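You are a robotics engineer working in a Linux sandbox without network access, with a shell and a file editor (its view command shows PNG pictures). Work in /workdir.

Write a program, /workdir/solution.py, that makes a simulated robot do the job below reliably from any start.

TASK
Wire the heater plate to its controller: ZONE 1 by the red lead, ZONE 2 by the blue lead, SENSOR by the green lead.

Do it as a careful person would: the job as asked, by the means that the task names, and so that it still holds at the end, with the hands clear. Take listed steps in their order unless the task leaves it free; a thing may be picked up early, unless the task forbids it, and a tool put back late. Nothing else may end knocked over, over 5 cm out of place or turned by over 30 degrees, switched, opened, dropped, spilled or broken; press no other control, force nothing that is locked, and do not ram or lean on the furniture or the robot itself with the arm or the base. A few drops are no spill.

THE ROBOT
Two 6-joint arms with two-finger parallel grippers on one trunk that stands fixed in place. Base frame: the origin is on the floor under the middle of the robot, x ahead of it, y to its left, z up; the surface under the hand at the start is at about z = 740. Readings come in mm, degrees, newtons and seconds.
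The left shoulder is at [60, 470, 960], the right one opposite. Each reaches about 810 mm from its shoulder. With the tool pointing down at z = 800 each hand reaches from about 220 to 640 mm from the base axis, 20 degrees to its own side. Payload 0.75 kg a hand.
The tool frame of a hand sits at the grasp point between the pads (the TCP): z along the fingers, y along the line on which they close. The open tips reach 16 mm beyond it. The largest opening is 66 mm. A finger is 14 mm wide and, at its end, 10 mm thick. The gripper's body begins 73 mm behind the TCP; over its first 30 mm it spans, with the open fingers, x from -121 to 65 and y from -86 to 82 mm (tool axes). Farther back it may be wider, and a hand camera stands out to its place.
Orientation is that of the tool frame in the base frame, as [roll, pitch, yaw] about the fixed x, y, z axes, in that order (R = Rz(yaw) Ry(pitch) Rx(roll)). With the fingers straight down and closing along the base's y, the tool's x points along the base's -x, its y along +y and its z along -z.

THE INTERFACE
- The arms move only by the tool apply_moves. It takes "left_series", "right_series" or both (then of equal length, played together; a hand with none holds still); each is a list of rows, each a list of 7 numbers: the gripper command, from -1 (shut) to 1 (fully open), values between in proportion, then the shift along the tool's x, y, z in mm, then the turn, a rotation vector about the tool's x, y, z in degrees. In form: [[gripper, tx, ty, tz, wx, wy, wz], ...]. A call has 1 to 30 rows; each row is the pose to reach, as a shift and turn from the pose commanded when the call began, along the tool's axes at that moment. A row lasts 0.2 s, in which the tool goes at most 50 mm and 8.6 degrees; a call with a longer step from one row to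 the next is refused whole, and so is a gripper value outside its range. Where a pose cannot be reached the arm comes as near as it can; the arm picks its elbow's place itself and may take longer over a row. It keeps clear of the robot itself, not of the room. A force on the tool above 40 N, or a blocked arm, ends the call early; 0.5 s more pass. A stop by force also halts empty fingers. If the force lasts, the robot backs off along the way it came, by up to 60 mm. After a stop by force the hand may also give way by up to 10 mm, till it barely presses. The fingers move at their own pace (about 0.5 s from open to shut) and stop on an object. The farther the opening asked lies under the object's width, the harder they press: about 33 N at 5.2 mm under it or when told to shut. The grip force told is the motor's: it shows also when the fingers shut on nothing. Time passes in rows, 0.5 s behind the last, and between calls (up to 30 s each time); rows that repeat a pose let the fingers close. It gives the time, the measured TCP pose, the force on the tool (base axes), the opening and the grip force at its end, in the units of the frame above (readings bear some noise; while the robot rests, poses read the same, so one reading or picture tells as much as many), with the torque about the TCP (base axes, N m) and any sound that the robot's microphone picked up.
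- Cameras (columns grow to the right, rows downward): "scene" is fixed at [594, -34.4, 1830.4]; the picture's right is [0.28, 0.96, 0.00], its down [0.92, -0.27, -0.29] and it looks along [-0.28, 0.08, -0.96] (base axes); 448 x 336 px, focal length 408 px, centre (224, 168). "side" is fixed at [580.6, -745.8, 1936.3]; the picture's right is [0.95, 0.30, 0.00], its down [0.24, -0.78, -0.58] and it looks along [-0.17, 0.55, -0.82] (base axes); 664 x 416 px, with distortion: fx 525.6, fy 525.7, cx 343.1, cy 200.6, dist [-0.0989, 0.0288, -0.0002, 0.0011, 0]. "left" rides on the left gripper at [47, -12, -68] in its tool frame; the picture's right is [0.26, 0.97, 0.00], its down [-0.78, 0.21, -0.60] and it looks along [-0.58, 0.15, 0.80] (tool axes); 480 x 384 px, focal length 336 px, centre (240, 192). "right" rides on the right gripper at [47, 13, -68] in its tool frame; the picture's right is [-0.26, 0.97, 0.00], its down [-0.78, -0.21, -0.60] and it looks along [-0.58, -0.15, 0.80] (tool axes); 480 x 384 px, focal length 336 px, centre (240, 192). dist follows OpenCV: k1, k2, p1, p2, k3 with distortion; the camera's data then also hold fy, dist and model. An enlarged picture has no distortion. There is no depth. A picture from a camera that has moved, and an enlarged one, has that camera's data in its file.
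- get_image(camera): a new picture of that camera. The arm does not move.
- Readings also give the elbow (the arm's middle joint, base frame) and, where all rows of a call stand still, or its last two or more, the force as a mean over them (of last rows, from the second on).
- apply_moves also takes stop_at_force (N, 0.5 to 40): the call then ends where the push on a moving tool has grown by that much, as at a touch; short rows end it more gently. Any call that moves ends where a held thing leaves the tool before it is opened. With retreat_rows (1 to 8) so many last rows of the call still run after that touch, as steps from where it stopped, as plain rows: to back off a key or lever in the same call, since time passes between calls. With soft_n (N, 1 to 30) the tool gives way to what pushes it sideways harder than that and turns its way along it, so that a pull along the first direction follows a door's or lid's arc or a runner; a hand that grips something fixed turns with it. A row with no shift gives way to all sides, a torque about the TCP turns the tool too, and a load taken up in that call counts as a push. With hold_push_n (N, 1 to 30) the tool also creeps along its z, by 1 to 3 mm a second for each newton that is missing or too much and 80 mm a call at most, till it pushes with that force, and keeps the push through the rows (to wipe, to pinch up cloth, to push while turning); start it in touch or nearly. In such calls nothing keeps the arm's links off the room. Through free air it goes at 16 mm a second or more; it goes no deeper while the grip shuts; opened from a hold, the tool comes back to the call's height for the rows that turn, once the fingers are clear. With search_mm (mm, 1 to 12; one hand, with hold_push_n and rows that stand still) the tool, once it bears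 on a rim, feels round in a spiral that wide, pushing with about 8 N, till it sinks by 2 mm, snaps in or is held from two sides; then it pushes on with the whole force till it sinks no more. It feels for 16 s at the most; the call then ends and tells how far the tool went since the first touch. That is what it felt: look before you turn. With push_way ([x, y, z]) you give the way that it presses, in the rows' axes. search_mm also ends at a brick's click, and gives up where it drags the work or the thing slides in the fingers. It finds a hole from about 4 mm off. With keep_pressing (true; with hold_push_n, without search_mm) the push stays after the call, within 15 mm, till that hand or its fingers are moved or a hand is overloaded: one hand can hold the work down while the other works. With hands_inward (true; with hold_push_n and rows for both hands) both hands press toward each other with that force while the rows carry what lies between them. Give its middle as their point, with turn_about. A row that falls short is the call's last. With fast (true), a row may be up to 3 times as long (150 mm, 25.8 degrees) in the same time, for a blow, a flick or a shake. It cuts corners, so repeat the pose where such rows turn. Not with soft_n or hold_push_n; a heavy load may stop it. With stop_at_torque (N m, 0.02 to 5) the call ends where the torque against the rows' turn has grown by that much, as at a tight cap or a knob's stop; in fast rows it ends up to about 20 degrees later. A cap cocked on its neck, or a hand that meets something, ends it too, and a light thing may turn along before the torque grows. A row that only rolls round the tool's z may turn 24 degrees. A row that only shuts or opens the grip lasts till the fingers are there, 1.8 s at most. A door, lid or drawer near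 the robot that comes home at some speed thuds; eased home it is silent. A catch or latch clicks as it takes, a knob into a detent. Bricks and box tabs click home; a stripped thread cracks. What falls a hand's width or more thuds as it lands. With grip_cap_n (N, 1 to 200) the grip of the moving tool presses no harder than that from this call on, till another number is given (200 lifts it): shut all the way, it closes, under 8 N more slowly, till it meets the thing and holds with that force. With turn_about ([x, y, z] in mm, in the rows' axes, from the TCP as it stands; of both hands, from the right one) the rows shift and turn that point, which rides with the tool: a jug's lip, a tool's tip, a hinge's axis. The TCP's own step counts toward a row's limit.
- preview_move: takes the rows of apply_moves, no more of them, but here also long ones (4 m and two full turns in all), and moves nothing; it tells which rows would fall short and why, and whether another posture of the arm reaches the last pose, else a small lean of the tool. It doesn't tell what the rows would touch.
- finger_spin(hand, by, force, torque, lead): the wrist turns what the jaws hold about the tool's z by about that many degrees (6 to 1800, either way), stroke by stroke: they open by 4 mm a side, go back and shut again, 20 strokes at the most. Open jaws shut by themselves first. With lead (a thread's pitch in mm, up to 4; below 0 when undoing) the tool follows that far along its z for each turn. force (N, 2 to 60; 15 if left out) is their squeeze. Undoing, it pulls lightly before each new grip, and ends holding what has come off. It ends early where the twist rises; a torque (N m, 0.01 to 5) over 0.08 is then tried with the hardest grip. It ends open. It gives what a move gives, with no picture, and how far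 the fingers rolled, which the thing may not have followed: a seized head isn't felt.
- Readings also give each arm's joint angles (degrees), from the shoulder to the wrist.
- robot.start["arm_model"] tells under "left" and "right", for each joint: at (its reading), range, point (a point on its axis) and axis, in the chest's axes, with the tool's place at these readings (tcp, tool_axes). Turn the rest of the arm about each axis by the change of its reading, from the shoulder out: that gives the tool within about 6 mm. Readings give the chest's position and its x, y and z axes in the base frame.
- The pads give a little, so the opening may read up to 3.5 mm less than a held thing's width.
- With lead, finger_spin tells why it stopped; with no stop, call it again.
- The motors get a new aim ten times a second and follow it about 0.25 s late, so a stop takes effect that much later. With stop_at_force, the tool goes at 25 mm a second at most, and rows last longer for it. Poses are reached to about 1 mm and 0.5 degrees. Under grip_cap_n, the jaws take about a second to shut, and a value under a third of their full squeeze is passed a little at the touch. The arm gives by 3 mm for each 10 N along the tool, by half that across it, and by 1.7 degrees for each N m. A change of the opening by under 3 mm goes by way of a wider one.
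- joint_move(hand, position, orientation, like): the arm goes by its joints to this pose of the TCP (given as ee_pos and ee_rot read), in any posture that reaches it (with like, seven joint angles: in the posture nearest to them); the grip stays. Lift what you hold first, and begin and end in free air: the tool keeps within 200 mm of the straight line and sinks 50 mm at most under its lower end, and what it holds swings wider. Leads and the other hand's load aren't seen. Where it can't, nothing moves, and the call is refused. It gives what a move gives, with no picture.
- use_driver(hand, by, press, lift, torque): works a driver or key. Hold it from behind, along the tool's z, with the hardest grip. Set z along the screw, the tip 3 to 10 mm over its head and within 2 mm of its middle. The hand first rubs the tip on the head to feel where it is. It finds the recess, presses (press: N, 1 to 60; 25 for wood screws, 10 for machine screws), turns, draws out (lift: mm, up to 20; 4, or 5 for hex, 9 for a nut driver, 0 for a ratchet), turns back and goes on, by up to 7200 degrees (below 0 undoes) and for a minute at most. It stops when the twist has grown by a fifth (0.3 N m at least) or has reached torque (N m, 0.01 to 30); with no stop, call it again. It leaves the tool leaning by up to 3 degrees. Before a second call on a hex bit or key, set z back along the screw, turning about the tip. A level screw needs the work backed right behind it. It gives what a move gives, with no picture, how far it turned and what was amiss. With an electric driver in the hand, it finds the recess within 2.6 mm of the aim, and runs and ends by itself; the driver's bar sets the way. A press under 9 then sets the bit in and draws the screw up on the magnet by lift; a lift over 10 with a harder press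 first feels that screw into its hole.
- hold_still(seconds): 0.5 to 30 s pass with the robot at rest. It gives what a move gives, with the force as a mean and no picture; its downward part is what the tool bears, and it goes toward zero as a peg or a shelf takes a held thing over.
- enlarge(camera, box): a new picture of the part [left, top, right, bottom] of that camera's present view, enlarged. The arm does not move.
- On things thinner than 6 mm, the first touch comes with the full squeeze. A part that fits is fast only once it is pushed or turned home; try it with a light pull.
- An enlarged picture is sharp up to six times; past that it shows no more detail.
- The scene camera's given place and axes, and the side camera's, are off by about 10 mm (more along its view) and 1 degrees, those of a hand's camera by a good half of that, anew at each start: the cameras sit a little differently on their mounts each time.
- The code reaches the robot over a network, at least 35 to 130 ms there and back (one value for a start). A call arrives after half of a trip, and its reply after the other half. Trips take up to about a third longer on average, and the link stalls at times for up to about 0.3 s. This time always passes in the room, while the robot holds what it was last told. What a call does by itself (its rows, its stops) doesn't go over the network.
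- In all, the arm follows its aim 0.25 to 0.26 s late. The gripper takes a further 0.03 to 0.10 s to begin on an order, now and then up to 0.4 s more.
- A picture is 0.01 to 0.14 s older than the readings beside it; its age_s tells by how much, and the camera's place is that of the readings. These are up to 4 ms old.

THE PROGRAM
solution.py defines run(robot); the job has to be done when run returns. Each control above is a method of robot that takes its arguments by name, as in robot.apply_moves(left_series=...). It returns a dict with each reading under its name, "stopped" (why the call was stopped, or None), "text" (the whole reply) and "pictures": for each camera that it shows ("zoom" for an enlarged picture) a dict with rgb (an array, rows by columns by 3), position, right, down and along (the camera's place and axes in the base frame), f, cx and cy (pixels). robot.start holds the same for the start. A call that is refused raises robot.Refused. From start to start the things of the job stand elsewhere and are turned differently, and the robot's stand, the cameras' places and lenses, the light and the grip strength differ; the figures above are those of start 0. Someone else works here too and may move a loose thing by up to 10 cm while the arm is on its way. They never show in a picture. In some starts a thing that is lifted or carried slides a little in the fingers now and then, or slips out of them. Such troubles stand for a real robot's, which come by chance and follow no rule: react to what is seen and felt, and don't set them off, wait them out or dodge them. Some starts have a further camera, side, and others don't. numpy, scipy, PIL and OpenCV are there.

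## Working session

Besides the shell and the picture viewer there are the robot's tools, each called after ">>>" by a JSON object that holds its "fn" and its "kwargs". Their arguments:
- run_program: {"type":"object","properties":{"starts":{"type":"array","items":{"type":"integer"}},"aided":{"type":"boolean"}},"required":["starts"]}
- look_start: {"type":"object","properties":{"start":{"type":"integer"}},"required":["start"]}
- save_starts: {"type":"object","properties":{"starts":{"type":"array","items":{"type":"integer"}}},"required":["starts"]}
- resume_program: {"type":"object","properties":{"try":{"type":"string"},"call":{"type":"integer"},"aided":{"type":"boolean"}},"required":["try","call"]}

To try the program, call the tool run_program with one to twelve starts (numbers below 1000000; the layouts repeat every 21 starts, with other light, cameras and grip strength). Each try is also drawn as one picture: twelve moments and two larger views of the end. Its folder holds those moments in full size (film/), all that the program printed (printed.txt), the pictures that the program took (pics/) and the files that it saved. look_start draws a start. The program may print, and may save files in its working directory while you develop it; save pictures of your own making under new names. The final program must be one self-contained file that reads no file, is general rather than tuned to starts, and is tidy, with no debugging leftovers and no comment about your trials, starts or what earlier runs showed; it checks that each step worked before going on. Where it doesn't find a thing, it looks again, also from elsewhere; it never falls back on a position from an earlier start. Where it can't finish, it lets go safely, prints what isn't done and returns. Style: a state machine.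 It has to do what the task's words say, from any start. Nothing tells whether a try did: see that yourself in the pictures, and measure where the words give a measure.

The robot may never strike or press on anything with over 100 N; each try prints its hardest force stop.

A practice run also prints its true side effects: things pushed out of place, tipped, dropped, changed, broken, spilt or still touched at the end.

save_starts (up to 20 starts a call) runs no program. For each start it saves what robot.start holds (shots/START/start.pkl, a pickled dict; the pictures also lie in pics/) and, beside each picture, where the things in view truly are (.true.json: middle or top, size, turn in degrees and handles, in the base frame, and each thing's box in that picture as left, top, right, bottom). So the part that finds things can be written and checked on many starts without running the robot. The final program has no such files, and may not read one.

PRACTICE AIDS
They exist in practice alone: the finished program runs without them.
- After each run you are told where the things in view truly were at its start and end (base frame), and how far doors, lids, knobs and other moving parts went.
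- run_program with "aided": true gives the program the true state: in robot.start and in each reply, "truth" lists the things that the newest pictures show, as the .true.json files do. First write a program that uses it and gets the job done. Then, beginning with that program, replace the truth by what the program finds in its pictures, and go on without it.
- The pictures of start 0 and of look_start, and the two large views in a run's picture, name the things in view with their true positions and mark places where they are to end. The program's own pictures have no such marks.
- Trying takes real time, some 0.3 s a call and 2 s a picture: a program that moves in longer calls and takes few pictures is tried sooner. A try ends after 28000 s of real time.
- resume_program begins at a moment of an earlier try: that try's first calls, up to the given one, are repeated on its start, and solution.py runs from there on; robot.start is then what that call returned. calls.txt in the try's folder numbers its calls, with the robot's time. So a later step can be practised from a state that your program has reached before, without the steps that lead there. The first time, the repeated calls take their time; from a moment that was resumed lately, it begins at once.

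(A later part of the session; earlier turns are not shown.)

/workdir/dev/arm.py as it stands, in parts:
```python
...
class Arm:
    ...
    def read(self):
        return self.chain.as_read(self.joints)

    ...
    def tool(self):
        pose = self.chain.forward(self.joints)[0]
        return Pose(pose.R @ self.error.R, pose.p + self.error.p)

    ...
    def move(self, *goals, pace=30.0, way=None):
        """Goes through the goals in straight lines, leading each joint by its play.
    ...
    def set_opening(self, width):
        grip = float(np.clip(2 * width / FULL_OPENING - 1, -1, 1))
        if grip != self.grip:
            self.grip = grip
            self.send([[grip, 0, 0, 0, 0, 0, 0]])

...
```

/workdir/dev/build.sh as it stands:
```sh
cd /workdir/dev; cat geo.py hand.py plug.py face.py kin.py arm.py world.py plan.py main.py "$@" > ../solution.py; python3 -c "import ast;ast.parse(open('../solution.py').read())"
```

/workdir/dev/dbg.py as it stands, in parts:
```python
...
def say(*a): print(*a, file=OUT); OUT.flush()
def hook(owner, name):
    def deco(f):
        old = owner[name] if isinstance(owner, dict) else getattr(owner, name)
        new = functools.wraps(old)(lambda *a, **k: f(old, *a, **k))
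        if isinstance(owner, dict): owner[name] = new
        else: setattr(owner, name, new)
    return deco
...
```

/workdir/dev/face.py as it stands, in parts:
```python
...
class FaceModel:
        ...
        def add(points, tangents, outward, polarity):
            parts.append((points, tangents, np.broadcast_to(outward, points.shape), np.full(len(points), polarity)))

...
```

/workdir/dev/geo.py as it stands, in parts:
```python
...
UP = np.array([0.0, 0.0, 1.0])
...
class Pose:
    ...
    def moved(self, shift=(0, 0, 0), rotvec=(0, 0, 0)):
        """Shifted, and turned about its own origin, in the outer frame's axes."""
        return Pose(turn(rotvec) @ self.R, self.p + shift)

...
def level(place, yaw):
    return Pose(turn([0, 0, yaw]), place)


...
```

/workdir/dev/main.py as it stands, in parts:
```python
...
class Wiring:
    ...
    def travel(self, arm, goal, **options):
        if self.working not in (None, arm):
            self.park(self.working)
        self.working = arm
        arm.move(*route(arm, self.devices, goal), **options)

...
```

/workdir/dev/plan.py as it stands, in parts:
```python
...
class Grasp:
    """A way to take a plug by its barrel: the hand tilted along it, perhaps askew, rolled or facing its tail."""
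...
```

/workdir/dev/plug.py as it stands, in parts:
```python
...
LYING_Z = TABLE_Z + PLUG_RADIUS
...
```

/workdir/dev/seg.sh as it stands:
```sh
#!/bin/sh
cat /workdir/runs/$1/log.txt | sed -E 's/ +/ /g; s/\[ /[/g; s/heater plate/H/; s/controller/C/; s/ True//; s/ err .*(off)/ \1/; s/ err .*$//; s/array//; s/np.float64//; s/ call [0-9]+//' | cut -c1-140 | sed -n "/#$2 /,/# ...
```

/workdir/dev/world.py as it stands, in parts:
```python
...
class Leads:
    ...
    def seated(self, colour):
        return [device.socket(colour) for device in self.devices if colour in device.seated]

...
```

```bash
cd /workdir/dev; python3 an.py 029; ./seg.sh 029_start102 9 60 | cut -c1-130
```

```text
029_start102 socket?inspect@12 socket?inspect@12 socket?inspect@13 socket?inspect@13 socket?inspect@14 socket?inspect@14 socket?inspect@15 socket?inspect@15 socket?inspect@15 socket?inspect@16 socket?inspect@16 socket?inspect@16 socket?inspect@17 socket?inspect@17 socket?inspect@17 
  [blue H ASIDE #22] 
  [red H #22] FIND_LEAD@21 DRAW@21 
  [blue C ASIDE #32] 
  [red H #32] h(R 28 0 0 0) push snap 
  [blue C #46] h(L 22 0 0 0) wedge@47 push snap 
  [blue H #59] FIND_LEAD@58 DRAW@58 h(R 28 0 0 0) push snap 
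  [green C #86] h(L 22 0 12 0) push snap 
  [green H #99] h(R 16 0 -12 0) push snap
 #9 face 189/193 [558.5 159.7 784.5] -19.2
 #10 face 172/185 [558.9 159.6 784.5] -19.2
 #11 face 204/206 [569.2 -146.3 784.5] -6.7
INSPECT 414s
 #12 face 165/169 [558.9 160.1 784.5] -19.1
 #12 socket red [2.1 0.7 -0.5] q0.85 T[561. 226. 785.] y-19 t0
 #12 socket blue False None q0.00 T[554. -80. 783.] y-6 t4
 #12 socket green False None q0.00 T[299. 259. 749.] y46 t0
 #13 face 168/173 [558.9 160.2 784.5] -19.1
 #13 socket blue False None q0.00 T[554. -80. 783.] y-6 t4
 #13 socket green False None q0.00 T[299. 259. 749.] y46 t0
 #14 face 152/155 [559.2 160.2 784.5] -19.1
 #14 socket blue False None q0.00 T[554. -80. 783.] y-6 t4
 #14 socket green False None q0.00 T[299. 259. 749.] y46 t0
 #15 face 184/196 [569.7 -147. 784.5] -6.8
 #15 socket red False [-3.7 -0.2 0.3] q0.76 T[539. -203. 786.] y-8 t-1
 #15 socket blue False [-6.7 -0.1 0.6] q0.82 T[554. -80. 783.] y-6 t4
 #15 socket green False None q0.00 T[265. -286. 749.] y-54 t0
 #16 face 187/202 [569.4 -147.2 784.5] -6.8
 #16 socket red False [-3.9 0.1 0.4] q0.77 T[539. -203. 786.] y-8 t-1
 #16 socket blue False [-5.8 0.1 -0.1] q0.81 T[554. -80. 783.] y-6 t4
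 #16 socket green False None q0.00 T[265. -286. 749.] y-54 t0
 #17 face 177/191 [569.2 -147.4 784.5] -6.9
 #17 socket red False [-3.9 -0.1 0.3] q0.76 T[539. -203. 786.] y-8 t-1
 #17 socket blue False [-6.8 -0.1 0.8] q0.84 T[554. -80. 783.] y-6 t4
 #17 socket green False None q0.00 T[265. -286. 749.] y-54 t0
SURVEY 436s
 #18 loose {'r': [(582, -214, -7)], 'b': [(597, -79, -6)], 'g': [(273, -298, -54)]}
 #19 loose {'g': [(271, -296, -53)]}
 #20 loose {'b': [(321, 253, 42)], 'g': [(310, 269, 46)]}
 #21 loose {'b': [(321, 253, 41)], 'g': [(310, 269, 46)]}
FIND_LEAD 451s
PINCH 463s
 haul red right [28 0 0 0] [503.6 -194.1 749.5] y-28.5 t0.0 [-138.2 53.1 10.4] opening 65.5 tool [278.9 -120.1 1088.8]
 pinched 4.2 [-2.8, -5.1, 9.3] [476.8, -196.5, 756.8] time_s: 482.3 | left_ee_pos: [296.5, 382.5, 993.1] | left_ee_rot: [-179.8, -
DRAW 484s
 haul red right [28 0 0 0] [503.6 -194.1 749.5] y-28.5 t0.0 [-138.2 53.1 10.4] opening 4.2 tool [475. -201.5 786.8]
SURVEY 491s
 #28 loose {'r': [(429, -166, -2)], 'b': [(565, -75, 174)], 'g': [(272, -297, -54)]}
 #29 loose {'g': [(270, -297, -54)]}
 #30 loose {'b': [(321, 253, 42)], 'g': [(309, 269, 46)]}
 #31 loose {'b': [(321, 254, 40)], 'g': [(309, 269, 46)]}
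 #32 loose {'r': [(430, -168, -1)], 'b': [(580, -73, 174)]}
HOVER 513s right [28 0 0 0] None
 #33 plug [418.2 -167.2 749.2] y-2.3 t-3.9 miss [-75.2 -4.3 79.3] T[415. -167. 751.] y-2 t-4
 #34 plug [416. -168.4 752.3] y-2.4 t-3.9 miss [-11.7 -1. 28.3] T[415. -167. 751.] y-2 t-4
 #35 plug [415.5 -168.4 752.5] y-2.4 t-4.0 miss [-0. 0.9 12.4] T[415. -167. 751.] y-2 t-4
 #36 plug [415.8 -168.2 753.1] y-2.5 t-4.2 miss [1.3 0. -0.1] T[415. -167. 751.] y-2 t-4
 width 17.6
 #37 held 17.6 [-1.3 -0.2 0.1] [0. 0.2 0.1] q0.73 T[415. -166. 796.] y-2 t-4
CARRY 525s
 #38 held 17.6 [-1.2 -0.3 0.1] [0. 0.2 0.1] q0.73 T[493. -209. 858.] y-7 t-1
 #38 face 139/154 [569.4 -147.3 784.5] -6.8
ALIGN 529s 7 D426 [37. 22.5 102.4 -27.3 31.9 64.2]
 #39 held 17.6 [-1.6 -0.3 0.4] [-0. 0.2 -0.1] q0.77 T[514. -200. 784.] y-7 t0
 #39 face 57/58 [569.4 -147.3 784.5] -6.8 off [-18.5 0.2 -0.4]
 #40 held 17.6 [-1.6 -0.3 0.5] [-0. 0. -0.2] q0.69 T[526. -201. 784.] y-7 t0
 #40 face 63/67 [569.5 -147.3 784.5] -6.8 off [-6.3 0.8 -0.5]
PUSH 534s
 off [1.3 -0.2 0.4] F [-10.2 -9.8 3.1] 17.6 T[533. -203. 785.] y-7 t0
 off [3.4 0.5 0.3] F [-15.7 -11.5 3.7] 17.6 T[535. -203. 785.] y-7 t0
 off [6.1 -0.4 0.6] F [-17.3 -12.2 5.6] 17.6 T[538. -203. 785.] y-7 t0
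 off [7.4 -0.3 -0.1] F [-22.3 -14.4 7.6] 17.6 T[539. -203. 785.] y-7 t0
 off [7.8 -0.6 0.2] F [-20.5 -11.2 8.3] 17.6 T[540. -203. 785.] y-7 t0
 off [9.9 -0.4 0.2] F [-20.9 -12.2 5.1] 17.6 T[542. -204. 785.] y-7 t0
 heard snap 
 off [12.1 -0.6 -0.1] F [-26.2 -12.8 7.5] 17.6 T[544. -204. 785.] y-7 t0
 off [12.1 -0.2 0.7] F [3.1 0.4 -1.1] 17.6 T[544. -204. 785.] y-7 t0
 #41 face 113/114 [569.6 -147.3 784.5] -6.8
 #41 socket red [-0.5 0.2 0.9] q0.73 T[544. -204. 785.] y-7 t0
SURVEY 544s
 #42 loose {'b': [(597, -82, -5)], 'g': [(273, -298, -54)]}
 #43 loose {'g': [(271, -299, -54)]}
 #44 loose {'b': [(321, 253, 41)], 'g': [(310, 269, 45)]}
 #45 loose {'b': [(321, 254, 42)], 'g': [(309, 270, 46)]}
 #46 loose {'b': [(322, 253, 42)], 'g': [(311, 269, 45)]}
HOVER 565s left [22 0 0 0] None
 #47 plug [311.1 244.3 747.2] y42.0 t-0.0 miss [-61. -2.8 89.1] T[310. 243. 749.] y42 t0
DESCEND 569s (None, (19.6))
 #48 plug [310.1 242.6 749.7] y42.0 t-0.9 miss [-7.3 -5.6 35. ] T[310. 243. 749.] y42 t0
 #49 plug [310. 242.4 749.8] y42.2 t-1.8 miss [-0.6 -8.4 23.4] T[310. 243. 749.] y42 t0
 #50 plug [309.8 242.1 750.5] y42.4 t-2.2 miss [0.6 -9.5 16.6] T[310. 243. 749.] y42 t0
 #51 plug [312.3 240.4 750.5] y38.4 t-1.5 miss [0.4 -9.7 12.6] T[312. 240. 749.] y38 t0
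 #52 plug [314.3 239.2 749.8] y35.3 t0.2 miss [-3.7 1.9 -1.4] T[313. 239. 749.] y35 t0
 #53 plug [314.1 239. 749.8] y34.9 t0.1 miss [-0.4 2.5 -1.4] T[313. 239. 749.] y35 t0
 width 16.7
 #54 held 16.7 [0.8 0. 1.7] [0. -1. -1.2] q0.52 T[311. 241. 788.] y34 t0
CARRY 580s
 #55 held 16.6 [0.1 0. 2.1] [0. -0.5 -1. ] q0.60 T[497. 191. 863.] y-18 t-2
 #55 face 77/88 [559.3 160.6 784.5] -19.1
ALIGN 585s -7 D456 [31.8 25.8 93.6 2.7 39.8 12.5]
 #56 held 16.6 [-0. 0. 2.1] [-0. 0.1 -0.8] q0.61 T[512. 178. 783.] y-18 t-1
 #56 face 29/30 [559.5 160.4 784.5] -19.1 off [-20.1 0.6 -1.4]
 #57 held 16.6 [0.1 0.1 2.3] [0. -1.2 -0.7] q0.67 T[526. 173. 784.] y-19 t0
 #57 face 39/43 [559.4 160.5 784.5] -19.1 off [-4.3 0.7 0.2]
PUSH 591s
 off [1.6 -0.3 0.9] F [-15.8 2.8 3.2] 16.6 T[531. 170. 785.] y-18 t0
 off [4.2 -0.2 0.6] F [-17.4 2.8 4.2] 16.6 T[533. 169. 785.] y-18 t0
 off [5.8 0.1 0.7] F [-22.4 3.2 7. ] 16.6 T[535. 169. 785.] y-18 t-1
 off [6.9 0.2 0.6] F [-21.1 2.2 8.4] 16.6 T[536. 169. 785.] y-18 t-1
 off [7.5 0.1 -0.2] F [-28.4 5.2 7. ] 16.6 T[537. 168. 785.] y-18 t0
 heard snap 
 off [10.4 0.3 0.6] F [-20.3 3.6 6. ] 16.6 T[539. 168. 785.] y-18 t0
 off [10.3 -0.4 0.6] F [-0.9 -0.2 -0.4] 16.6 T[539. 168. 785.] y-19 t0
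 #58 face 107/108 [559.4 160.5 784.5] -19.1
 #58 socket blue [-1.8 -0.1 0.6] q0.87 T[539. 168. 785.] y-19 t0
FIND_LEAD 600s
PINCH 615s
 haul blue right [28 0 0 0] [519.7 -73.9 749.5] y-9.2 t0.0 [-224.7 -72.3 10.4] opening 66.0 tool [278. -121.9 1097.4]
 pinched 4.3 [-6.8, -7.0, 6.6] [516.6, -87.3, 758.0] time_s: 638.7 | left_ee_pos: [294.7, 379.7, 996.5] | left_ee_rot: [179.6, -1.
DRAW 641s
 haul blue right [28 0 0 0] [519.7 -73.9 749.5] y-9.2 t0.0 [-224.7 -72.3 10.4] opening 4.1 tool [516.2 -96.5 779.3]
SURVEY 650s
 #65 loose {'b': [(360, -204, -31)], 'g': [(273, -299, -55)]}
 #66 loose {'g': [(271, -300, -54)]}
 #67 loose {'g': [(293, 276, 53)]}
 #68 loose {'g': [(292, 276, 53)]}
 #69 loose {'b': [(362, -203, -31)]}
HOVER 671s right [28 0 0 0] None
 #70 plug [352.9 -200.3 743.6] y-31.3 t-1.5 miss [-75.1 5.2 81.2] T[348. -196. 749.] y-31 t0
 #71 plug [349.8 -198.6 747.5] y-31.0 t0.5 miss [-7.1 -1.5 30.5] T[348. -196. 749.] y-31 t0
 #72 plug [349.8 -198.7 747.7] y-31.1 t0.1 miss [-0.3 -0.4 13.9] T[348. -196. 749.] y-31 t0
 #73 plug [350.1 -199. 747.9] y-31.2 t-0.1 miss [0.7 0.1 -0.2] T[348. -196. 749.] y-31 t0
 width 16.6
 #74 held 16.6 [-0.3 -0.5 0.3] [0. -0.5 -0.2] q0.69 T[346. -197. 794.] y-32 t0
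CARRY 684s
 #75 held 16.6 [-2.3 -0.2 1.2] [-0. 0.3 -0.3] q0.68 T[503. -100. 853.] y-8 t-2
 #75 face 92/109 [569.5 -147.3 784.5] -6.9
ALIGN 688s 21 D472 [42.9 31.6 89.6 -18.7 26.3 67. ]
 #76 held 16.6 [-1.8 -0.4 1.1] [0. -0.1 -0.4] q0.64 T[530. -77. 784.] y-7 t0
 #76 face 20/23 [569.6 -147.3 784.5] -6.9 off [-18.2 -0.1 -0.2]
 #77 held 16.6 [-2.1 -0.3 1.2] [-0. 0.1 -0.4] q0.60 T[541. -78. 782.] y-7 t0
 #77 face 27/31 [569.9 -147.1 784.5] -6.8 off [-6.9 0.7 -2.4]
 #78 held 16.6 [-2.5 -0.2 1.4] [-0. 0.3 -0.3] q0.62 T[543. -78. 785.] y-7 t0
 #78 face 34/42 [569.8 -147.2 784.5] -6.9 off [-5.1 0.8 0.8]
 #79 held 16.6 [-2.4 -0.2 1.4] [-0. 0.2 -0.3] q0.63 T[542. -80. 785.] y-7 t0
 #79 face 35/41 [569.8 -147.2 784.5] -6.9 off [-6.2 -0.5 1. ]
 #80 held 16.6 [-2.5 -0.2 1.4] [-0. 0.2 -0.3] q0.61 T[545. -80. 783.] y-7 t0
 #80 face 36/42 [569.8 -147.2 784.5] -6.9 off [-3.5 -1. -0.8]
PUSH 701s
 off [-1.2 1.2 -1.4] F [-20.9 -18.6 8.7] 16.6 T[547. -78. 784.] y-7 t0
 off [-0.9 1.6 -1.3] F [-20.9 -18. 9.3] 16.6 T[548. -78. 784.] y-7 t0
 off [-0.1 0.8 -1.3] F [-19.3 -12.6 8.5] 16.6 T[548. -78. 784.] y-7 t0
 off [2.1 0.8 0.1] F [-10.5 -4.5 3.2] 16.6 T[550. -80. 784.] y-6 t2
 off [2.9 -0.2 -0.2] F [-14.3 -8.9 1.5] 16.6 T[551. -80. 784.] y-5 t2
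 off [4. 0.7 -0. ] F [-18.3 -11.9 2.9] 16.6 T[553. -80. 784.] y-6 t2
 off [4.9 0. -0.8] F [-20. -9.9 2.2] 16.6 T[553. -80. 784.] y-5 t2
 off [5.4 0.3 -0.1] F [-20.5 -7.7 2. ] 16.6 T[554. -80. 784.] y-5 t2
 off [6.8 0.1 0.4] F [-26.2 -12.4 3. ] 16.6 T[555. -80. 784.] y-5 t2
 off [8.1 0.2 0. ] F [-21.4 -4.4 1.1] 16.6 T[556. -81. 784.] y-5 t2
 heard snap 
 off [10.5 -0.8 -0.5] F [-22. -1.5 0.1] 16.6 T[558. -81. 784.] y-5 t2
 off [10.4 0.1 0.3] F [2.6 4.1 -0.2] 16.6 T[558. -81. 784.] y-5 t2
 #81 face 129/140 [570.1 -147. 784.5] -6.9
 #81 socket blue [-1.5 -0. 0.8] q0.74 T[558. -81. 784.] y-5 t2
SURVEY 714s
 #82 loose {'g': [(273, -298, -55)]}
 #83 loose {'g': [(272, -298, -54)]}
 #84 loose {'g': [(293, 277, 53)]}
 #85 loose {'g': [(292, 277, 53)]}
 #86 loose {'g': [(292, 276, 53)]}
HOVER 734s left [22 0 12 0] None
 #87 plug [284.4 267.5 745.4] y53.3 t0.1 miss [-64.1 -16.6 86.2] T[281. 265. 749.] y53 t0
 #88 plug [282.9 264.6 748.6] y53.4 t-0.0 miss [-6.6 -5.7 32.2] T[281. 265. 749.] y53 t0
 #89 plug [282.8 264.4 749. ] y53.6 t-0.5 miss [1.1 0.8 12. ] T[281. 265. 749.] y53 t0
 #90 plug [283.1 264.3 749.3] y53.5 t-0.1 miss [0.5 -2.2 0.7] T[281. 265. 749.] y53 t0
 width 16.7
 #91 held 16.7 [-0.1 0.7 -0.7] [0. 0.2 1.3] q0.74 T[283. 263. 792.] y55 t-1
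CARRY 746s
 #92 held 16.6 [-0.6 0.4 -0.4] [0. 0.7 0.9] q0.70 T[479. 141. 863.] y-18 t-2
 #92 face 38/45 [559.7 160.8 784.5] -19.1
ALIGN 751s -14 D460 [35.1 26.5 92.5 12.2 37.6 8.3]
 #93 held 16.6 [-0.6 0.5 -0.5] [0. 0.9 0.9] q0.68 T[491. 121. 783.] y-19 t0
 #93 face 26/26 [559.8 160.7 784.5] -19.1 off [-21.3 1.6 -1.9]
 #94 held 16.6 [-0.8 0.4 -0.3] [0. 0.7 0.7] q0.67 T[506. 115. 785.] y-19 t0
 #94 face 29/32 [559.8 160.7 784.5] -19.1 off [-5.1 1. 1.2]
 #95 held 16.6 [-0.7 0.4 -0.3] [0. 0.5 0.7] q0.69 T[505. 114. 784.] y-19 t0
 #95 face 30/31 [559.8 160.7 784.5] -19.1 off [-5.6 -0.6 -0.8]
 #96 held 16.6 [-0.8 0.3 -0.3] [0. 0.8 0.7] q0.68 T[504. 113. 785.] y-18 t-1
 #96 face 30/31 [559.8 160.7 784.5] -19.1 off [-6.3 -1.5 0.8]
 #97 held 16.6 [-0.8 0.3 -0.3] [0. 0.8 0.6] q0.68 T[507. 114. 784.] y-18 t0
 #97 face 29/31 [559.8 160.7 784.5] -19.1 off [-4. 0.3 -0.5]
PUSH 765s
 off [2.7 -0.6 0.3] F [-19.1 5. 5.3] 16.6 T[512. 111. 785.] y-19 t0
 off [4.7 -0.4 -0. ] F [-22.5 5.3 5.7] 16.6 T[515. 110. 785.] y-19 t0
 off [6. -0.2 0.5] F [-24.7 6.1 7.6] 16.6 T[515. 110. 785.] y-19 t-1
 off [6.3 0.1 -0.4] F [-26.3 4.6 6.9] 16.6 T[516. 110. 785.] y-19 t-1
 off [8.2 -0.3 -0.3] F [-19.6 2.1 5.4] 16.6 T[518. 109. 785.] y-19 t0
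 heard snap 
 off [10.7 0.3 -0.3] F [-28.7 5.1 5.1] 16.6 T[520. 109. 785.] y-19 t0
 off [10.5 -0.3 0. ] F [-8.9 2.1 -0.5] 16.6 T[520. 109. 785.] y-19 t0
 #98 face 70/74 [559.8 160.7 784.5] -19.1
 #98 socket green [-0.4 -0.1 0.5] q0.79 T[520. 109. 785.] y-19 t0
 #99 loose {'g': [(271, -286, -58)]}
HOVER 782s right [16 0 -12 0] None
 #100 plug [264.5 -279.7 743.1] y-58.3 t0.7 miss [-58.1 24.2 97.3] T[262. -276. 749.] y-58 t0
 #101 plug [264. -276.9 747.9] y-58.2 t-0.1 miss [-6.3 5.3 32.4] T[262. -276. 749.] y-58 t0
 #102 plug [264.1 -276.7 748.7] y-58.6 t-0.8 miss [0.2 -1. 11.9] T[262. -276. 749.] y-58 t0
 #103 plug [263.8 -277.3 748.7] y-58.1 t0.2 miss [1. -0.1 2.1] T[262. -276. 749.] y-58 t0
 width 17.2
 #104 held 17.2 [-0.5 -0.4 -1. ] [0. -1. -0.3] q0.72 T[260. -278. 791.] y-59 t0
CARRY 794s
 #105 held 17.2 [-1.1 -0.3 -0.9] [-0. 0.6 -0.5] q0.70 T[495. -166. 858.] y-8 t-1
 #105 face 61/62 [570.2 -147.3 784.5] -6.9
ALIGN 798s 21 D456 [32.5 25.8 94.9 10.2 34. 33. ]
 #106 held 17.1 [-0.9 -0.2 -0.8] [0. -0.9 -0.2] q0.72 T[521. -138. 785.] y-5 t1
 #106 face 58/64 [570.2 -147.2 784.5] -6.9 off [-19.3 0.6 1.2]
 #107 held 17.1 [-1. -0.2 -0.8] [0. -0.8 -0.2] q0.73 T[532. -141. 781.] y-7 t-1
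 #107 face 65/66 [570. -147.4 784.5] -6.9 off [-8.1 -0.4 -4. ]
 #108 held 17.1 [-0.9 -0.3 -0.7] [0. -1.2 -0.3] q0.71 T[537. -138. 785.] y-7 t0
 #108 face 70/71 [569.9 -147.4 784.5] -6.9 off [-2.8 2.7 1. ]
 #109 held 17.1 [-0.9 -0.2 -0.7] [0. -1.1 -0.2] q0.73 T[535. -141. 786.] y-7 t0
 #109 face 71/71 [569.9 -147.4 784.5] -7.0 off [-4.3 -0.7 0.8]
 #110 held 17.1 [-0.9 -0.2 -0.7] [0. -1.1 -0.1] q0.74 T[534. -142. 784.] y-7 t0
 #110 face 70/70 [569.9 -147.4 784.5] -7.0 off [-5.2 -1.3 -0.2]
PUSH 812s
 off [0.6 -0.7 -1.1] F [-15.1 -10.7 2.7] 17.1 T[540. -142. 784.] y-7 t0
 off [2.9 0.4 0.4] F [-17.5 -11.7 3. ] 16.7 T[542. -141. 784.] y-4 t2
 off [5. 0.5 0.3] F [-17.6 -9.7 3.8] 16.7 T[545. -142. 784.] y-5 t2
 off [5.4 0.4 -0.2] F [-18.2 -7.7 3.3] 16.7 T[545. -142. 784.] y-5 t2
 off [6.1 0.2 0. ] F [-13.6 -3.6 3.7] 16.7 T[546. -142. 784.] y-5 t2
 off [6.7 0.1 -0.4] F [-25.4 -11.3 3.2] 16.7 T[546. -142. 784.] y-5 t2
 off [7.9 -0.4 -0.3] F [-21.7 -5.7 1.9] 16.7 T[548. -142. 784.] y-4 t2
 heard snap 
 off [11. 0.1 0.4] F [-25.2 -8.8 0.9] 16.7 T[550. -142. 784.] y-5 t2
 off [10.9 0.2 0.5] F [5.8 4.7 -1. ] 16.7 T[551. -142. 784.] y-5 t2
 #111 face 127/135 [569.9 -147.3 784.5] -7.0
 #111 socket green [-0.9 0. 0.1] q0.76 T[551. -142. 784.] y-5 t2
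INSPECT 823s
 #112 face 128/134 [569.4 -147.6 784.5] -7.0
 #112 socket red [0. 0.2 0.7] q0.84 T[544. -204. 785.] y-7 t0
 #112 socket blue [-1.3 -0.2 0.8] q0.82 T[558. -81. 784.] y-5 t2
 #112 socket green [-1.3 0.1 0.4] q0.79 T[551. -142. 784.] y-5 t2
 #113 face 98/101 [559.3 160.3 784.5] -19.3
 #113 socket red [1.9 0.7 -0.5] q0.84 T[560. 226. 785.] y-18 t1
 #113 socket blue [-0.9 0.1 0. ] q0.81 T[539. 168. 785.] y-19 t1
 #113 socket green [0.9 -0.1 0.1] q0.79 T[520. 109. 785.] y-19 t0
FINISH 836s
```

```bash
cd /workdir/dev; cat > force2.py <<'E'

@hook(Wiring, 'grip')
def _(old, w):
    nxt = old(w); j = w.job
    if j and j.gripped and not j.aside and j.colour != 'red' and len(w.leads.seated(j.colour)) == 1 and j.colour not in CUR.setdefault('forced', set()):
        CUR['forced'].add(j.colour); say('FORCED over the edge', j.colour)
        arm = j.arm; s = w.leads.seated(j.colour)[0]
        y = float(np.clip(arm.tool.p[1], s.p[1] - 280, s.p[1] + 280)); y = np.sign(y) * max(abs(y), 170)
        spot = level((165, y, LYING_Z + 15), np.sign(y) * 85)
        w.travel(arm, spot @ Grasp(10).hold, pace=20); arm.set_opening(40)
        arm.move(arm.tool.moved(90 * UP)); arm.move(arm.tool.moved((80, 0, 40)))
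        return w.recover
    return nxt
E
sh build.sh dbg.py force2.py
```

```text
(no output)
```

>>> {"fn": "run_program", "kwargs": {"starts": [2,9,17,18], "aided": true}}

```text
start 2: the program ran to its end; ended at 1171 s after 766 calls; force stops 1, the hardest at 40 N; side effects: none; picture: runs/030_start2/film.png
truly, at the start (base frame, mm): red lead middle [427.0, -19.0, 744.0]; red plug middle [454.0, 255.0, 749.0], turned -37.0 degrees; red plug middle [479.0, -290.0, 749.0], turned -137.0 degrees; blue lead middle [337.0, 50.0, 744.0]; blue plug middle [377.0, 323.0, 749.0], turned -40.0 degrees; blue plug middle [377.0, -223.0, 749.0], turned -140.0 degrees; green lead middle [248.0, 80.0, 744.0]; green plug middle [285.0, 353.0, 749.0], turned -40.0 degrees; green plug middle [290.0, -192.0, 749.0], turned -139.0 degrees; heat controller middle [634.0, 228.0, 805.0], turned -85.0 degrees; heater plate middle [583.0, -44.0, 781.0], turned -86.0 degrees
truly, at the end (base frame, mm): red lead middle [394.0, 83.0, 760.0]; red plug middle [538.0, 282.0, 785.0], turned -84.0 degrees; red plug middle [460.0, -114.0, 784.0], turned -86.0 degrees; blue lead middle [290.0, 186.0, 718.0]; blue plug middle [543.0, 221.0, 784.0], turned -85.0 degrees; blue plug middle [169.0, 164.0, 519.0], turned 107.0 degrees; green lead middle [246.0, -66.0, 687.0]; green plug middle [178.0, -58.0, 445.0], turned 92.0 degrees; green plug middle [455.0, -53.0, 784.0], turned -84.0 degrees; heat controller middle [634.0, 228.0, 805.0], turned -85.0 degrees
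CAP
Not done: the green lead isn't in SENSOR of the controller.
Not done: the blue lead isn't in ZONE 2 of the heater plate.
pics 302 {'search': 11, 'hover': 8, 'grip': 8, 'set_down': 1, 'push': 4, 'recover': 5, 'find_lead': 11, 'draw': 1, 'inspect': 3}

start 9: the program ran to its end; ended at 1335 s after 881 calls; force stops 2, the hardest at 40 N; side effects: none; picture: runs/030_start9/film.png
truly, at the start (base frame, mm): red lead middle [449.0, -63.0, 745.0]; red plug middle [452.0, 217.0, 749.0], turned -31.0 degrees; red plug middle [533.0, -321.0, 749.0], turned -131.0 degrees; blue lead middle [337.0, -50.0, 744.0]; blue plug middle [377.0, 223.0, 749.0], turned -40.0 degrees; blue plug middle [377.0, -323.0, 749.0], turned -140.0 degrees; green lead middle [234.0, -28.0, 744.0]; green plug middle [267.0, 245.0, 749.0], turned -39.0 degrees; green plug middle [279.0, -300.0, 749.0], turned -139.0 degrees; heat controller middle [585.0, 116.0, 805.0], turned -80.0 degrees; heater plate middle [578.0, -148.0, 781.0], turned -92.0 degrees
truly, at the end (base frame, mm): red lead middle [368.0, -2.0, 759.0]; red plug middle [485.0, 198.0, 784.0], turned -95.0 degrees; red plug middle [448.0, -205.0, 784.0], turned -92.0 degrees; blue lead middle [345.0, -21.0, 765.0]; blue plug middle [484.0, 134.0, 785.0], turned -92.0 degrees; blue plug middle [454.0, -81.0, 785.0], turned -92.0 degrees; green lead middle [292.0, -77.0, 758.0]; green plug middle [452.0, -143.0, 785.0], turned 88.0 degrees; green plug middle [295.0, -213.0, 750.0], turned 50.0 degrees; heat controller middle [575.0, 130.0, 805.0], turned -93.0 degrees; heater plate middle [578.0, -148.0, 781.0], turned -92.0 degrees
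CAP
Not done: the green lead isn't in SENSOR of the controller.
pics 308 {'search': 6, 'hover': 18, 'grip': 17, 'set_down': 7, 'push': 8, 'recover': 6, 'find_lead': 3, 'draw': 2, 'inspect': 3}

start 17: the program ran to its end; ended at 1226 s after 772 calls; force stops 1, the hardest at 40 N; side effects: none; picture: runs/030_start17/film.png
truly, at the start (base frame, mm): red lead middle [354.0, 174.0, 744.0]; red plug middle [346.0, 449.0, 749.0], turned -30.0 degrees; red plug middle [439.0, -89.0, 749.0], turned -130.0 degrees; blue lead middle [434.0, -75.0, 747.0]; blue plug middle [434.0, 202.0, 749.0], turned -31.0 degrees; blue plug middle [523.0, -336.0, 749.0], turned -131.0 degrees; green lead middle [292.0, 77.0, 744.0]; green plug middle [364.0, 343.0, 750.0], turned -47.0 degrees; green plug middle [298.0, -198.0, 749.0], turned -147.0 degrees; heater plate middle [603.0, -70.0, 781.0], turned -90.0 degrees; heat controller middle [616.0, 195.0, 805.0], turned -93.0 degrees
truly, at the end (base frame, mm): red lead middle [397.0, 78.0, 758.0]; red plug middle [527.0, 262.0, 785.0], turned -94.0 degrees; red plug middle [476.0, -131.0, 785.0], turned -91.0 degrees; blue lead middle [294.0, 276.0, 737.0]; blue plug middle [522.0, 201.0, 785.0], turned -96.0 degrees; blue plug middle [175.0, 298.0, 534.0], turned 76.0 degrees; green lead middle [441.0, 174.0, 767.0]; green plug middle [352.0, 381.0, 749.0], turned 39.0 degrees; green plug middle [350.0, -60.0, 749.0], turned 168.0 degrees; heat controller middle [616.0, 195.0, 805.0], turned -93.0 degrees
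CAP
Not done: the green lead isn't in SENSOR of the controller.
Not done: the blue lead isn't in ZONE 2 of the heater plate.
Not done: the green lead isn't in SENSOR of the heater plate.
pics 302 {'search': 10, 'hover': 7, 'grip': 7, 'set_down': 2, 'push': 3, 'recover': 5, 'find_lead': 5, 'draw': 2, 'inspect': 4}

start 18: the program ran to its end; ended at 1349 s after 849 calls; force stops 0; side effects: none; picture: runs/030_start18/film.png
truly, at the start (base frame, mm): red lead middle [367.0, 127.0, 744.0]; red plug middle [446.0, 391.0, 749.0], turned -49.0 degrees; red plug middle [366.0, -149.0, 749.0], turned -149.0 degrees; blue lead middle [397.0, -72.0, 744.0]; blue plug middle [441.0, 200.0, 749.0], turned -41.0 degrees; blue plug middle [432.0, -345.0, 749.0], turned -141.0 degrees; green lead middle [243.0, -11.0, 744.0]; green plug middle [299.0, 259.0, 749.0], turned -44.0 degrees; green plug middle [265.0, -286.0, 749.0], turned -144.0 degrees; heater plate middle [676.0, -158.0, 781.0], turned -97.0 degrees
truly, at the end (base frame, mm): red lead middle [469.0, 27.0, 759.0]; red plug middle [560.0, 226.0, 785.0], turned -108.0 degrees; red plug middle [543.0, -204.0, 784.0], turned -96.0 degrees; blue lead middle [475.0, 107.0, 770.0]; blue plug middle [539.0, 167.0, 785.0], turned -110.0 degrees; blue plug middle [558.0, -80.0, 784.0], turned -97.0 degrees; green lead middle [392.0, -231.0, 778.0]; green plug middle [313.0, -100.0, 749.0], turned 158.0 degrees; green plug middle [549.0, -143.0, 785.0], turned -95.0 degrees
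CAP
Not done: the green lead isn't in SENSOR of the controller.
pics 302 {'search': 6, 'hover': 14, 'grip': 14, 'set_down': 4, 'push': 5, 'recover': 6, 'find_lead': 4, 'draw': 4, 'inspect': 3}
```

```bash
cd /workdir/dev; for s in 2 9 17 18; do echo "== $s"; sed -E 's/ +/ /g; s/\[ /[/g; s/ call [0-9]+//' ../runs/030_start$s/log.txt | awk '/ #[0-9]+/{match($0,/#[0-9]+/); p=substr($0,RSTART,RLENGTH)} /FORCED|haul|^FIND_LEAD|pinched|F40|force on|pop|^SET_DOWN|^RECOVER|^PUSH|snap/{ if ($0 ~ /haul/ && last ~ /DRAW/) next; printf "%s %s | ", p, substr($0,1,($0 ~ /haul/)?95:($0 ~ /pinched/)?13:($0 ~ /^[A-Z_]+ [0-9]/)?index($0," ")-1:30) } {last=$0}' | sed -E 's/^.*(#[0-9]+ FORCED over the edge blue)/\1/'; echo; done
```

```text
== 2
#51 FORCED over the edge blue | #51 RECOVER | #55 FIND_LEAD | #68 FIND_LEAD | #81 FIND_LEAD | #94 FIND_LEAD | #107 FIND_LEAD | #120 FIND_LEAD | #126 SET_DOWN | #132 RECOVER | #132 RECOVER | #145 PUSH | #145  heard snap  | #152 FORCED over the edge green | #152 RECOVER | #194 FIND_LEAD | #194  haul green right [28 0 0 0] [265.4 21.1 749.5] y140.5 t0.0 [184.1 -306. 10.4] opening 66.0 too | #194  pinched 4.0  | #194  heard None stopped in row 26  | #194  !! Stopped stopped in row 26  | #194 RECOVER | #204 FIND_LEAD | #242 FIND_LEAD | #242  haul green right [28 0 0 0] [231.3 -72.5 749.5] y150.6 t0.0 [276.3 -227.5 10.4] opening 66.0 t | #289 FIND_LEAD | #289  haul green right [28 0 0 0] [235.7 -74.2 749.5] y155.3 t0.0 [277. -226.2 10.4] opening 65.9 to | #298 FIND_LEAD | 
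== 9
#81 FORCED over the edge blue | #81 RECOVER | #92 SET_DOWN | #98 RECOVER | #98 RECOVER | #112 PUSH | #112  heard snap  | #127 PUSH | #127  heard snap  | #134 FORCED over the edge green | #134 RECOVER | #169 FIND_LEAD | #187 FIND_LEAD | #187  haul green left [28 0 0 0] [237.7 35.5 749.5] y-168.7 t-0.0 [187.9 298. 10.4] opening 66.1 too | #187  pinched 4.1  | #235 FIND_LEAD | #235  haul green left [4 0 0 0] [262. 160.3 749.5] y-30.8 t0.0 [247.6 226.2 9.5] opening 66.0 tool [ | #235  pinched 4.1  | #235  heard pop  | #251 SET_DOWN | #260  heard None stopped in row 8 ( | #260  !! Stopped stopped in row 8 ( | #260 RECOVER | #260 SET_DOWN | #260  heard None stopped in row 15  | #260  !! Stopped stopped in row 15  | #260 RECOVER | #273 SET_DOWN | #283 PUSH | #286 PUSH | #286  heard snap  | #295  heard pop  | #299 PUSH | #299  heard snap  | 
== 17
#84 FORCED over the edge blue | #84 RECOVER | #101 FIND_LEAD | #139 FIND_LEAD | #139  haul blue left [28 0 0 0] [238.6 171.5 749.5] y-166.3 t-0.0 [186.2 145.7 10.4] opening 66.0 to | #139  pinched 4.2  | #187 FIND_LEAD | #187  haul blue left [28 0 0 0] [238.6 252.1 749.5] y-164.5 t-0.0 [278. 223.4 10.4] opening 66.2 too | #187  pinched 0.0  | #187 RECOVER | #250 FIND_LEAD | #250  haul blue left [28 0 0 0] [234.7 244.3 749.5] y-163.8 t-0.0 [277.9 223.6 10.4] opening 66.0 to | #250  pinched 3.9  | #250  heard None stopped in row 28  | #250  !! Stopped stopped in row 28  | #250 RECOVER | #298 FIND_LEAD | #298  haul blue left [28 0 0 0] [236.7 300.2 749.5] y-157.5 t-0.0 [336.3 123.3 10.4] opening 65.9 to | 
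== 18
#85 FORCED over the edge blue | #85 RECOVER | #127 FIND_LEAD | #127  haul blue left [16 0 0 0] [307.6 172.9 749.5] y-23.7 t0.0 [93.3 -183.2 10.4] opening 66.3 tool | #127  pinched 4.5  | #137 FIND_LEAD | #137  haul blue left [28 0 0 0] [307.9 75.7 749.5] y-144.8 t-0.0 [114.5 94.1 10.4] opening 65.9 tool | #137  pinched 4.4  | #153 SET_DOWN | #153 RECOVER | #166 PUSH | #166  heard snap  | #181 PUSH | #181  heard snap  | #188 FORCED over the edge green | #188 RECOVER | #228 FIND_LEAD | #228  haul green right [16 0 0 0] [303.9 -128.4 749.5] y0.1 t0.0 [150.3 -141.4 10.4] opening 65.7 to | #228  pinched 4.1  | #274 FIND_LEAD | #274  haul green right [4 0 0 0] [264.4 -205.9 749.5] y29.4 t0.0 [247.4 -225.9 9.5] opening 66.1 too | #274  pinched 4.5  | #290 SET_DOWN | #296 SET_DOWN | 
```

View /workdir/runs/030_start2/film.png

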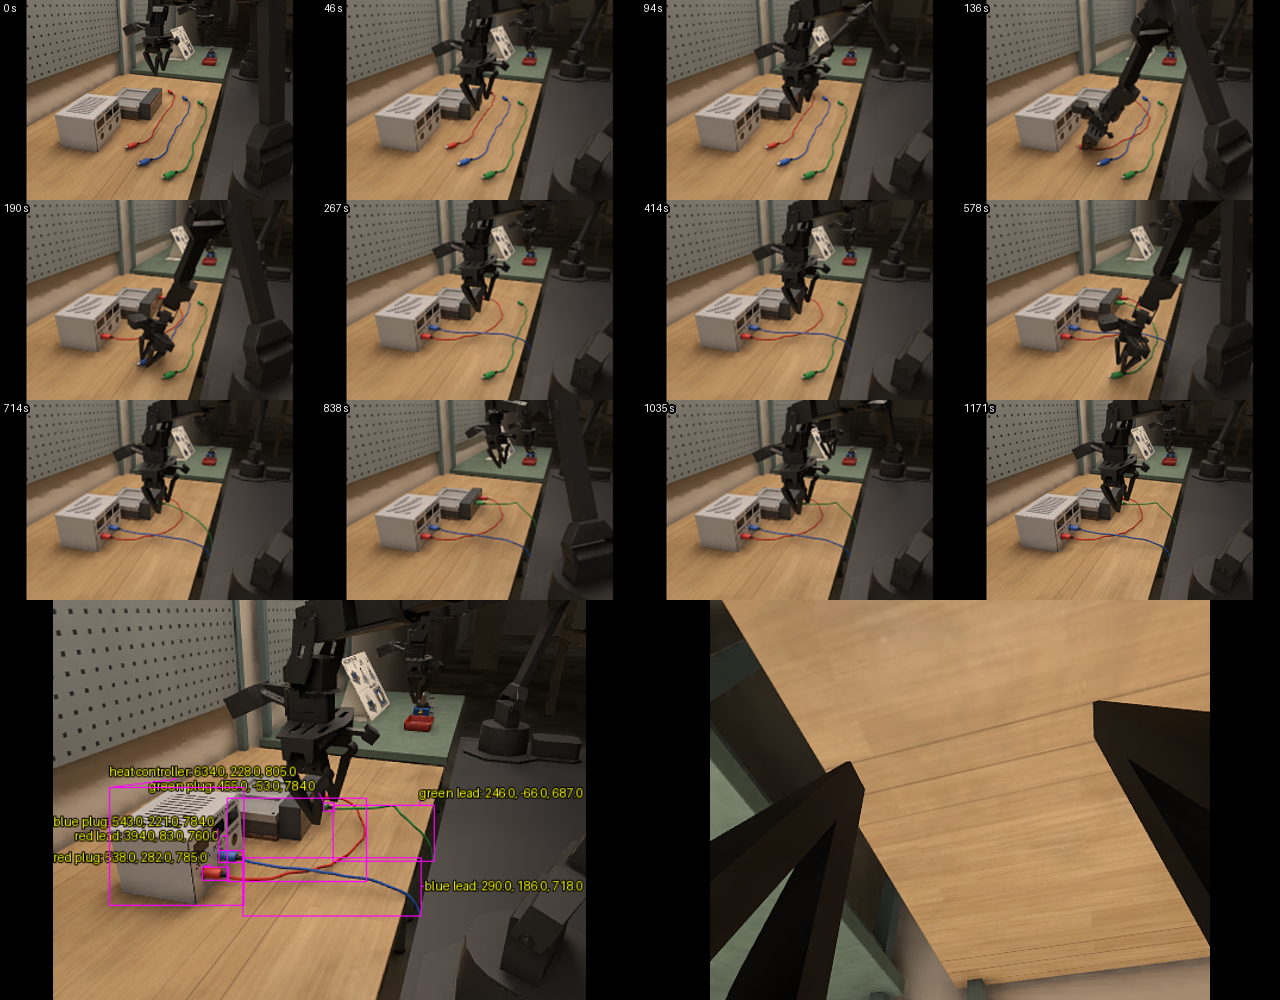

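```bash
cd /workdir/dev; python3 - <<'E'
import pickle,glob,numpy as np,os,re
rows=[];n=0;slips=[]
for d in sorted(glob.glob('/workdir/runs/01[6-9]*')+glob.glob('/workdir/runs/02[0-5]*')):
    if not os.path.exists(d+'/log.pkl'): continue
    txt=open(d+'/log.txt').read()
    if 'FORCED' in txt: continue
    L=[a for k,h,a in pickle.load(open(d+'/log.pkl','rb')) if k=='pic']; n+=1
    best=(999,)
    for a in L:
        for t in a['truth'] or []:
            if 'plug' in t['name'] and t['centre'][0]<best[0]: best=(t['centre'][0],t['name'],a['n'],t['centre'][1],t['centre'][2],t['yaw']+90)
    rows.append((*best,os.path.basename(d)))
    for i,a in enumerate(L[1:-1],1):
        if a['state'] in('grip','carry') and a['opening']<14 or (a['state']=='grip' and L[i+1]['state']=='survey' and 'x'=='y'):
            c=a['colour']+' plug'; p0=np.array(L[i-1]['tool'][1])
            T0=[t for t in L[i-1]['truth'] if t['name']==c]
            if not T0: continue
            t0=min(T0,key=lambda t:np.linalg.norm(t['centre']-p0))
            T1=[t for b in L[i+1:i+5] for t in b['truth'] or [] if t['name']==c]
            if T1:
                t1=min(T1,key=lambda t:np.linalg.norm(np.array(t['centre'])-t0['centre']))
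                slips.append((a['state'],int(t0['centre'][0]),int(t1['centre'][0]-t0['centre'][0]),int(t1['centre'][1]-t0['centre'][1])))
print(n,'runs')
for r in sorted(rows)[:14]: print(r)
print(slips)
E
```

```text
78 runs
(225.0, 'green plug', 77, 293.0, 749.0, 97.0, '019_start26')
(245.0, 'green plug', 100, 380.0, 749.0, 98.0, '023_start26')
(246.0, 'green plug', 193, -323.0, 751.0, -32.0, '018_start9')
(253.0, 'green plug', 115, 269.0, 795.0, 67.0, '024_start18')
(253.0, 'green plug', 123, -183.0, 749.0, -59.0, '018_start19')
(256.0, 'green plug', 96, 293.0, 791.0, 55.0, '025_start24')
(256.0, 'green plug', 98, -187.0, 749.0, -60.0, '019_start19')
(258.0, 'green plug', 90, 292.0, 790.0, 55.0, '024_start3')
(259.0, 'green plug', 0, -191.0, 749.0, -51.0, '024_start19')
(259.0, 'green plug', 73, 290.0, 749.0, 64.0, '016_start3')
(259.0, 'green plug', 80, 292.0, 749.0, 64.0, '019_start24')
(259.0, 'green plug', 93, 290.0, 749.0, 65.0, '017_start3')
(260.0, 'green plug', 98, -274.0, 792.0, -57.0, '022_start39')
(260.0, 'green plug', 119, -315.0, 749.0, -38.0, '024_start9')
[('grip', 434, -1, -4), ('grip', 434, 5, 5), ('grip', 307, -5, -7), ('grip', 383, -22, 8), ('grip', 361, -5, 3), ('grip', 246, 2, -13), ('grip', 461, 16, -7), ('grip', 369, -9, 31), ('grip', 542, 2, 2), ('grip', 323, -2, 5), ('grip', 309, -13, 8), ('grip', 396, -11, 26), ('grip', 318, 2, 1), ('grip', 289, -8, -1), ('grip', 274, -14, -20), ('grip', 402, 3, -2)]
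```

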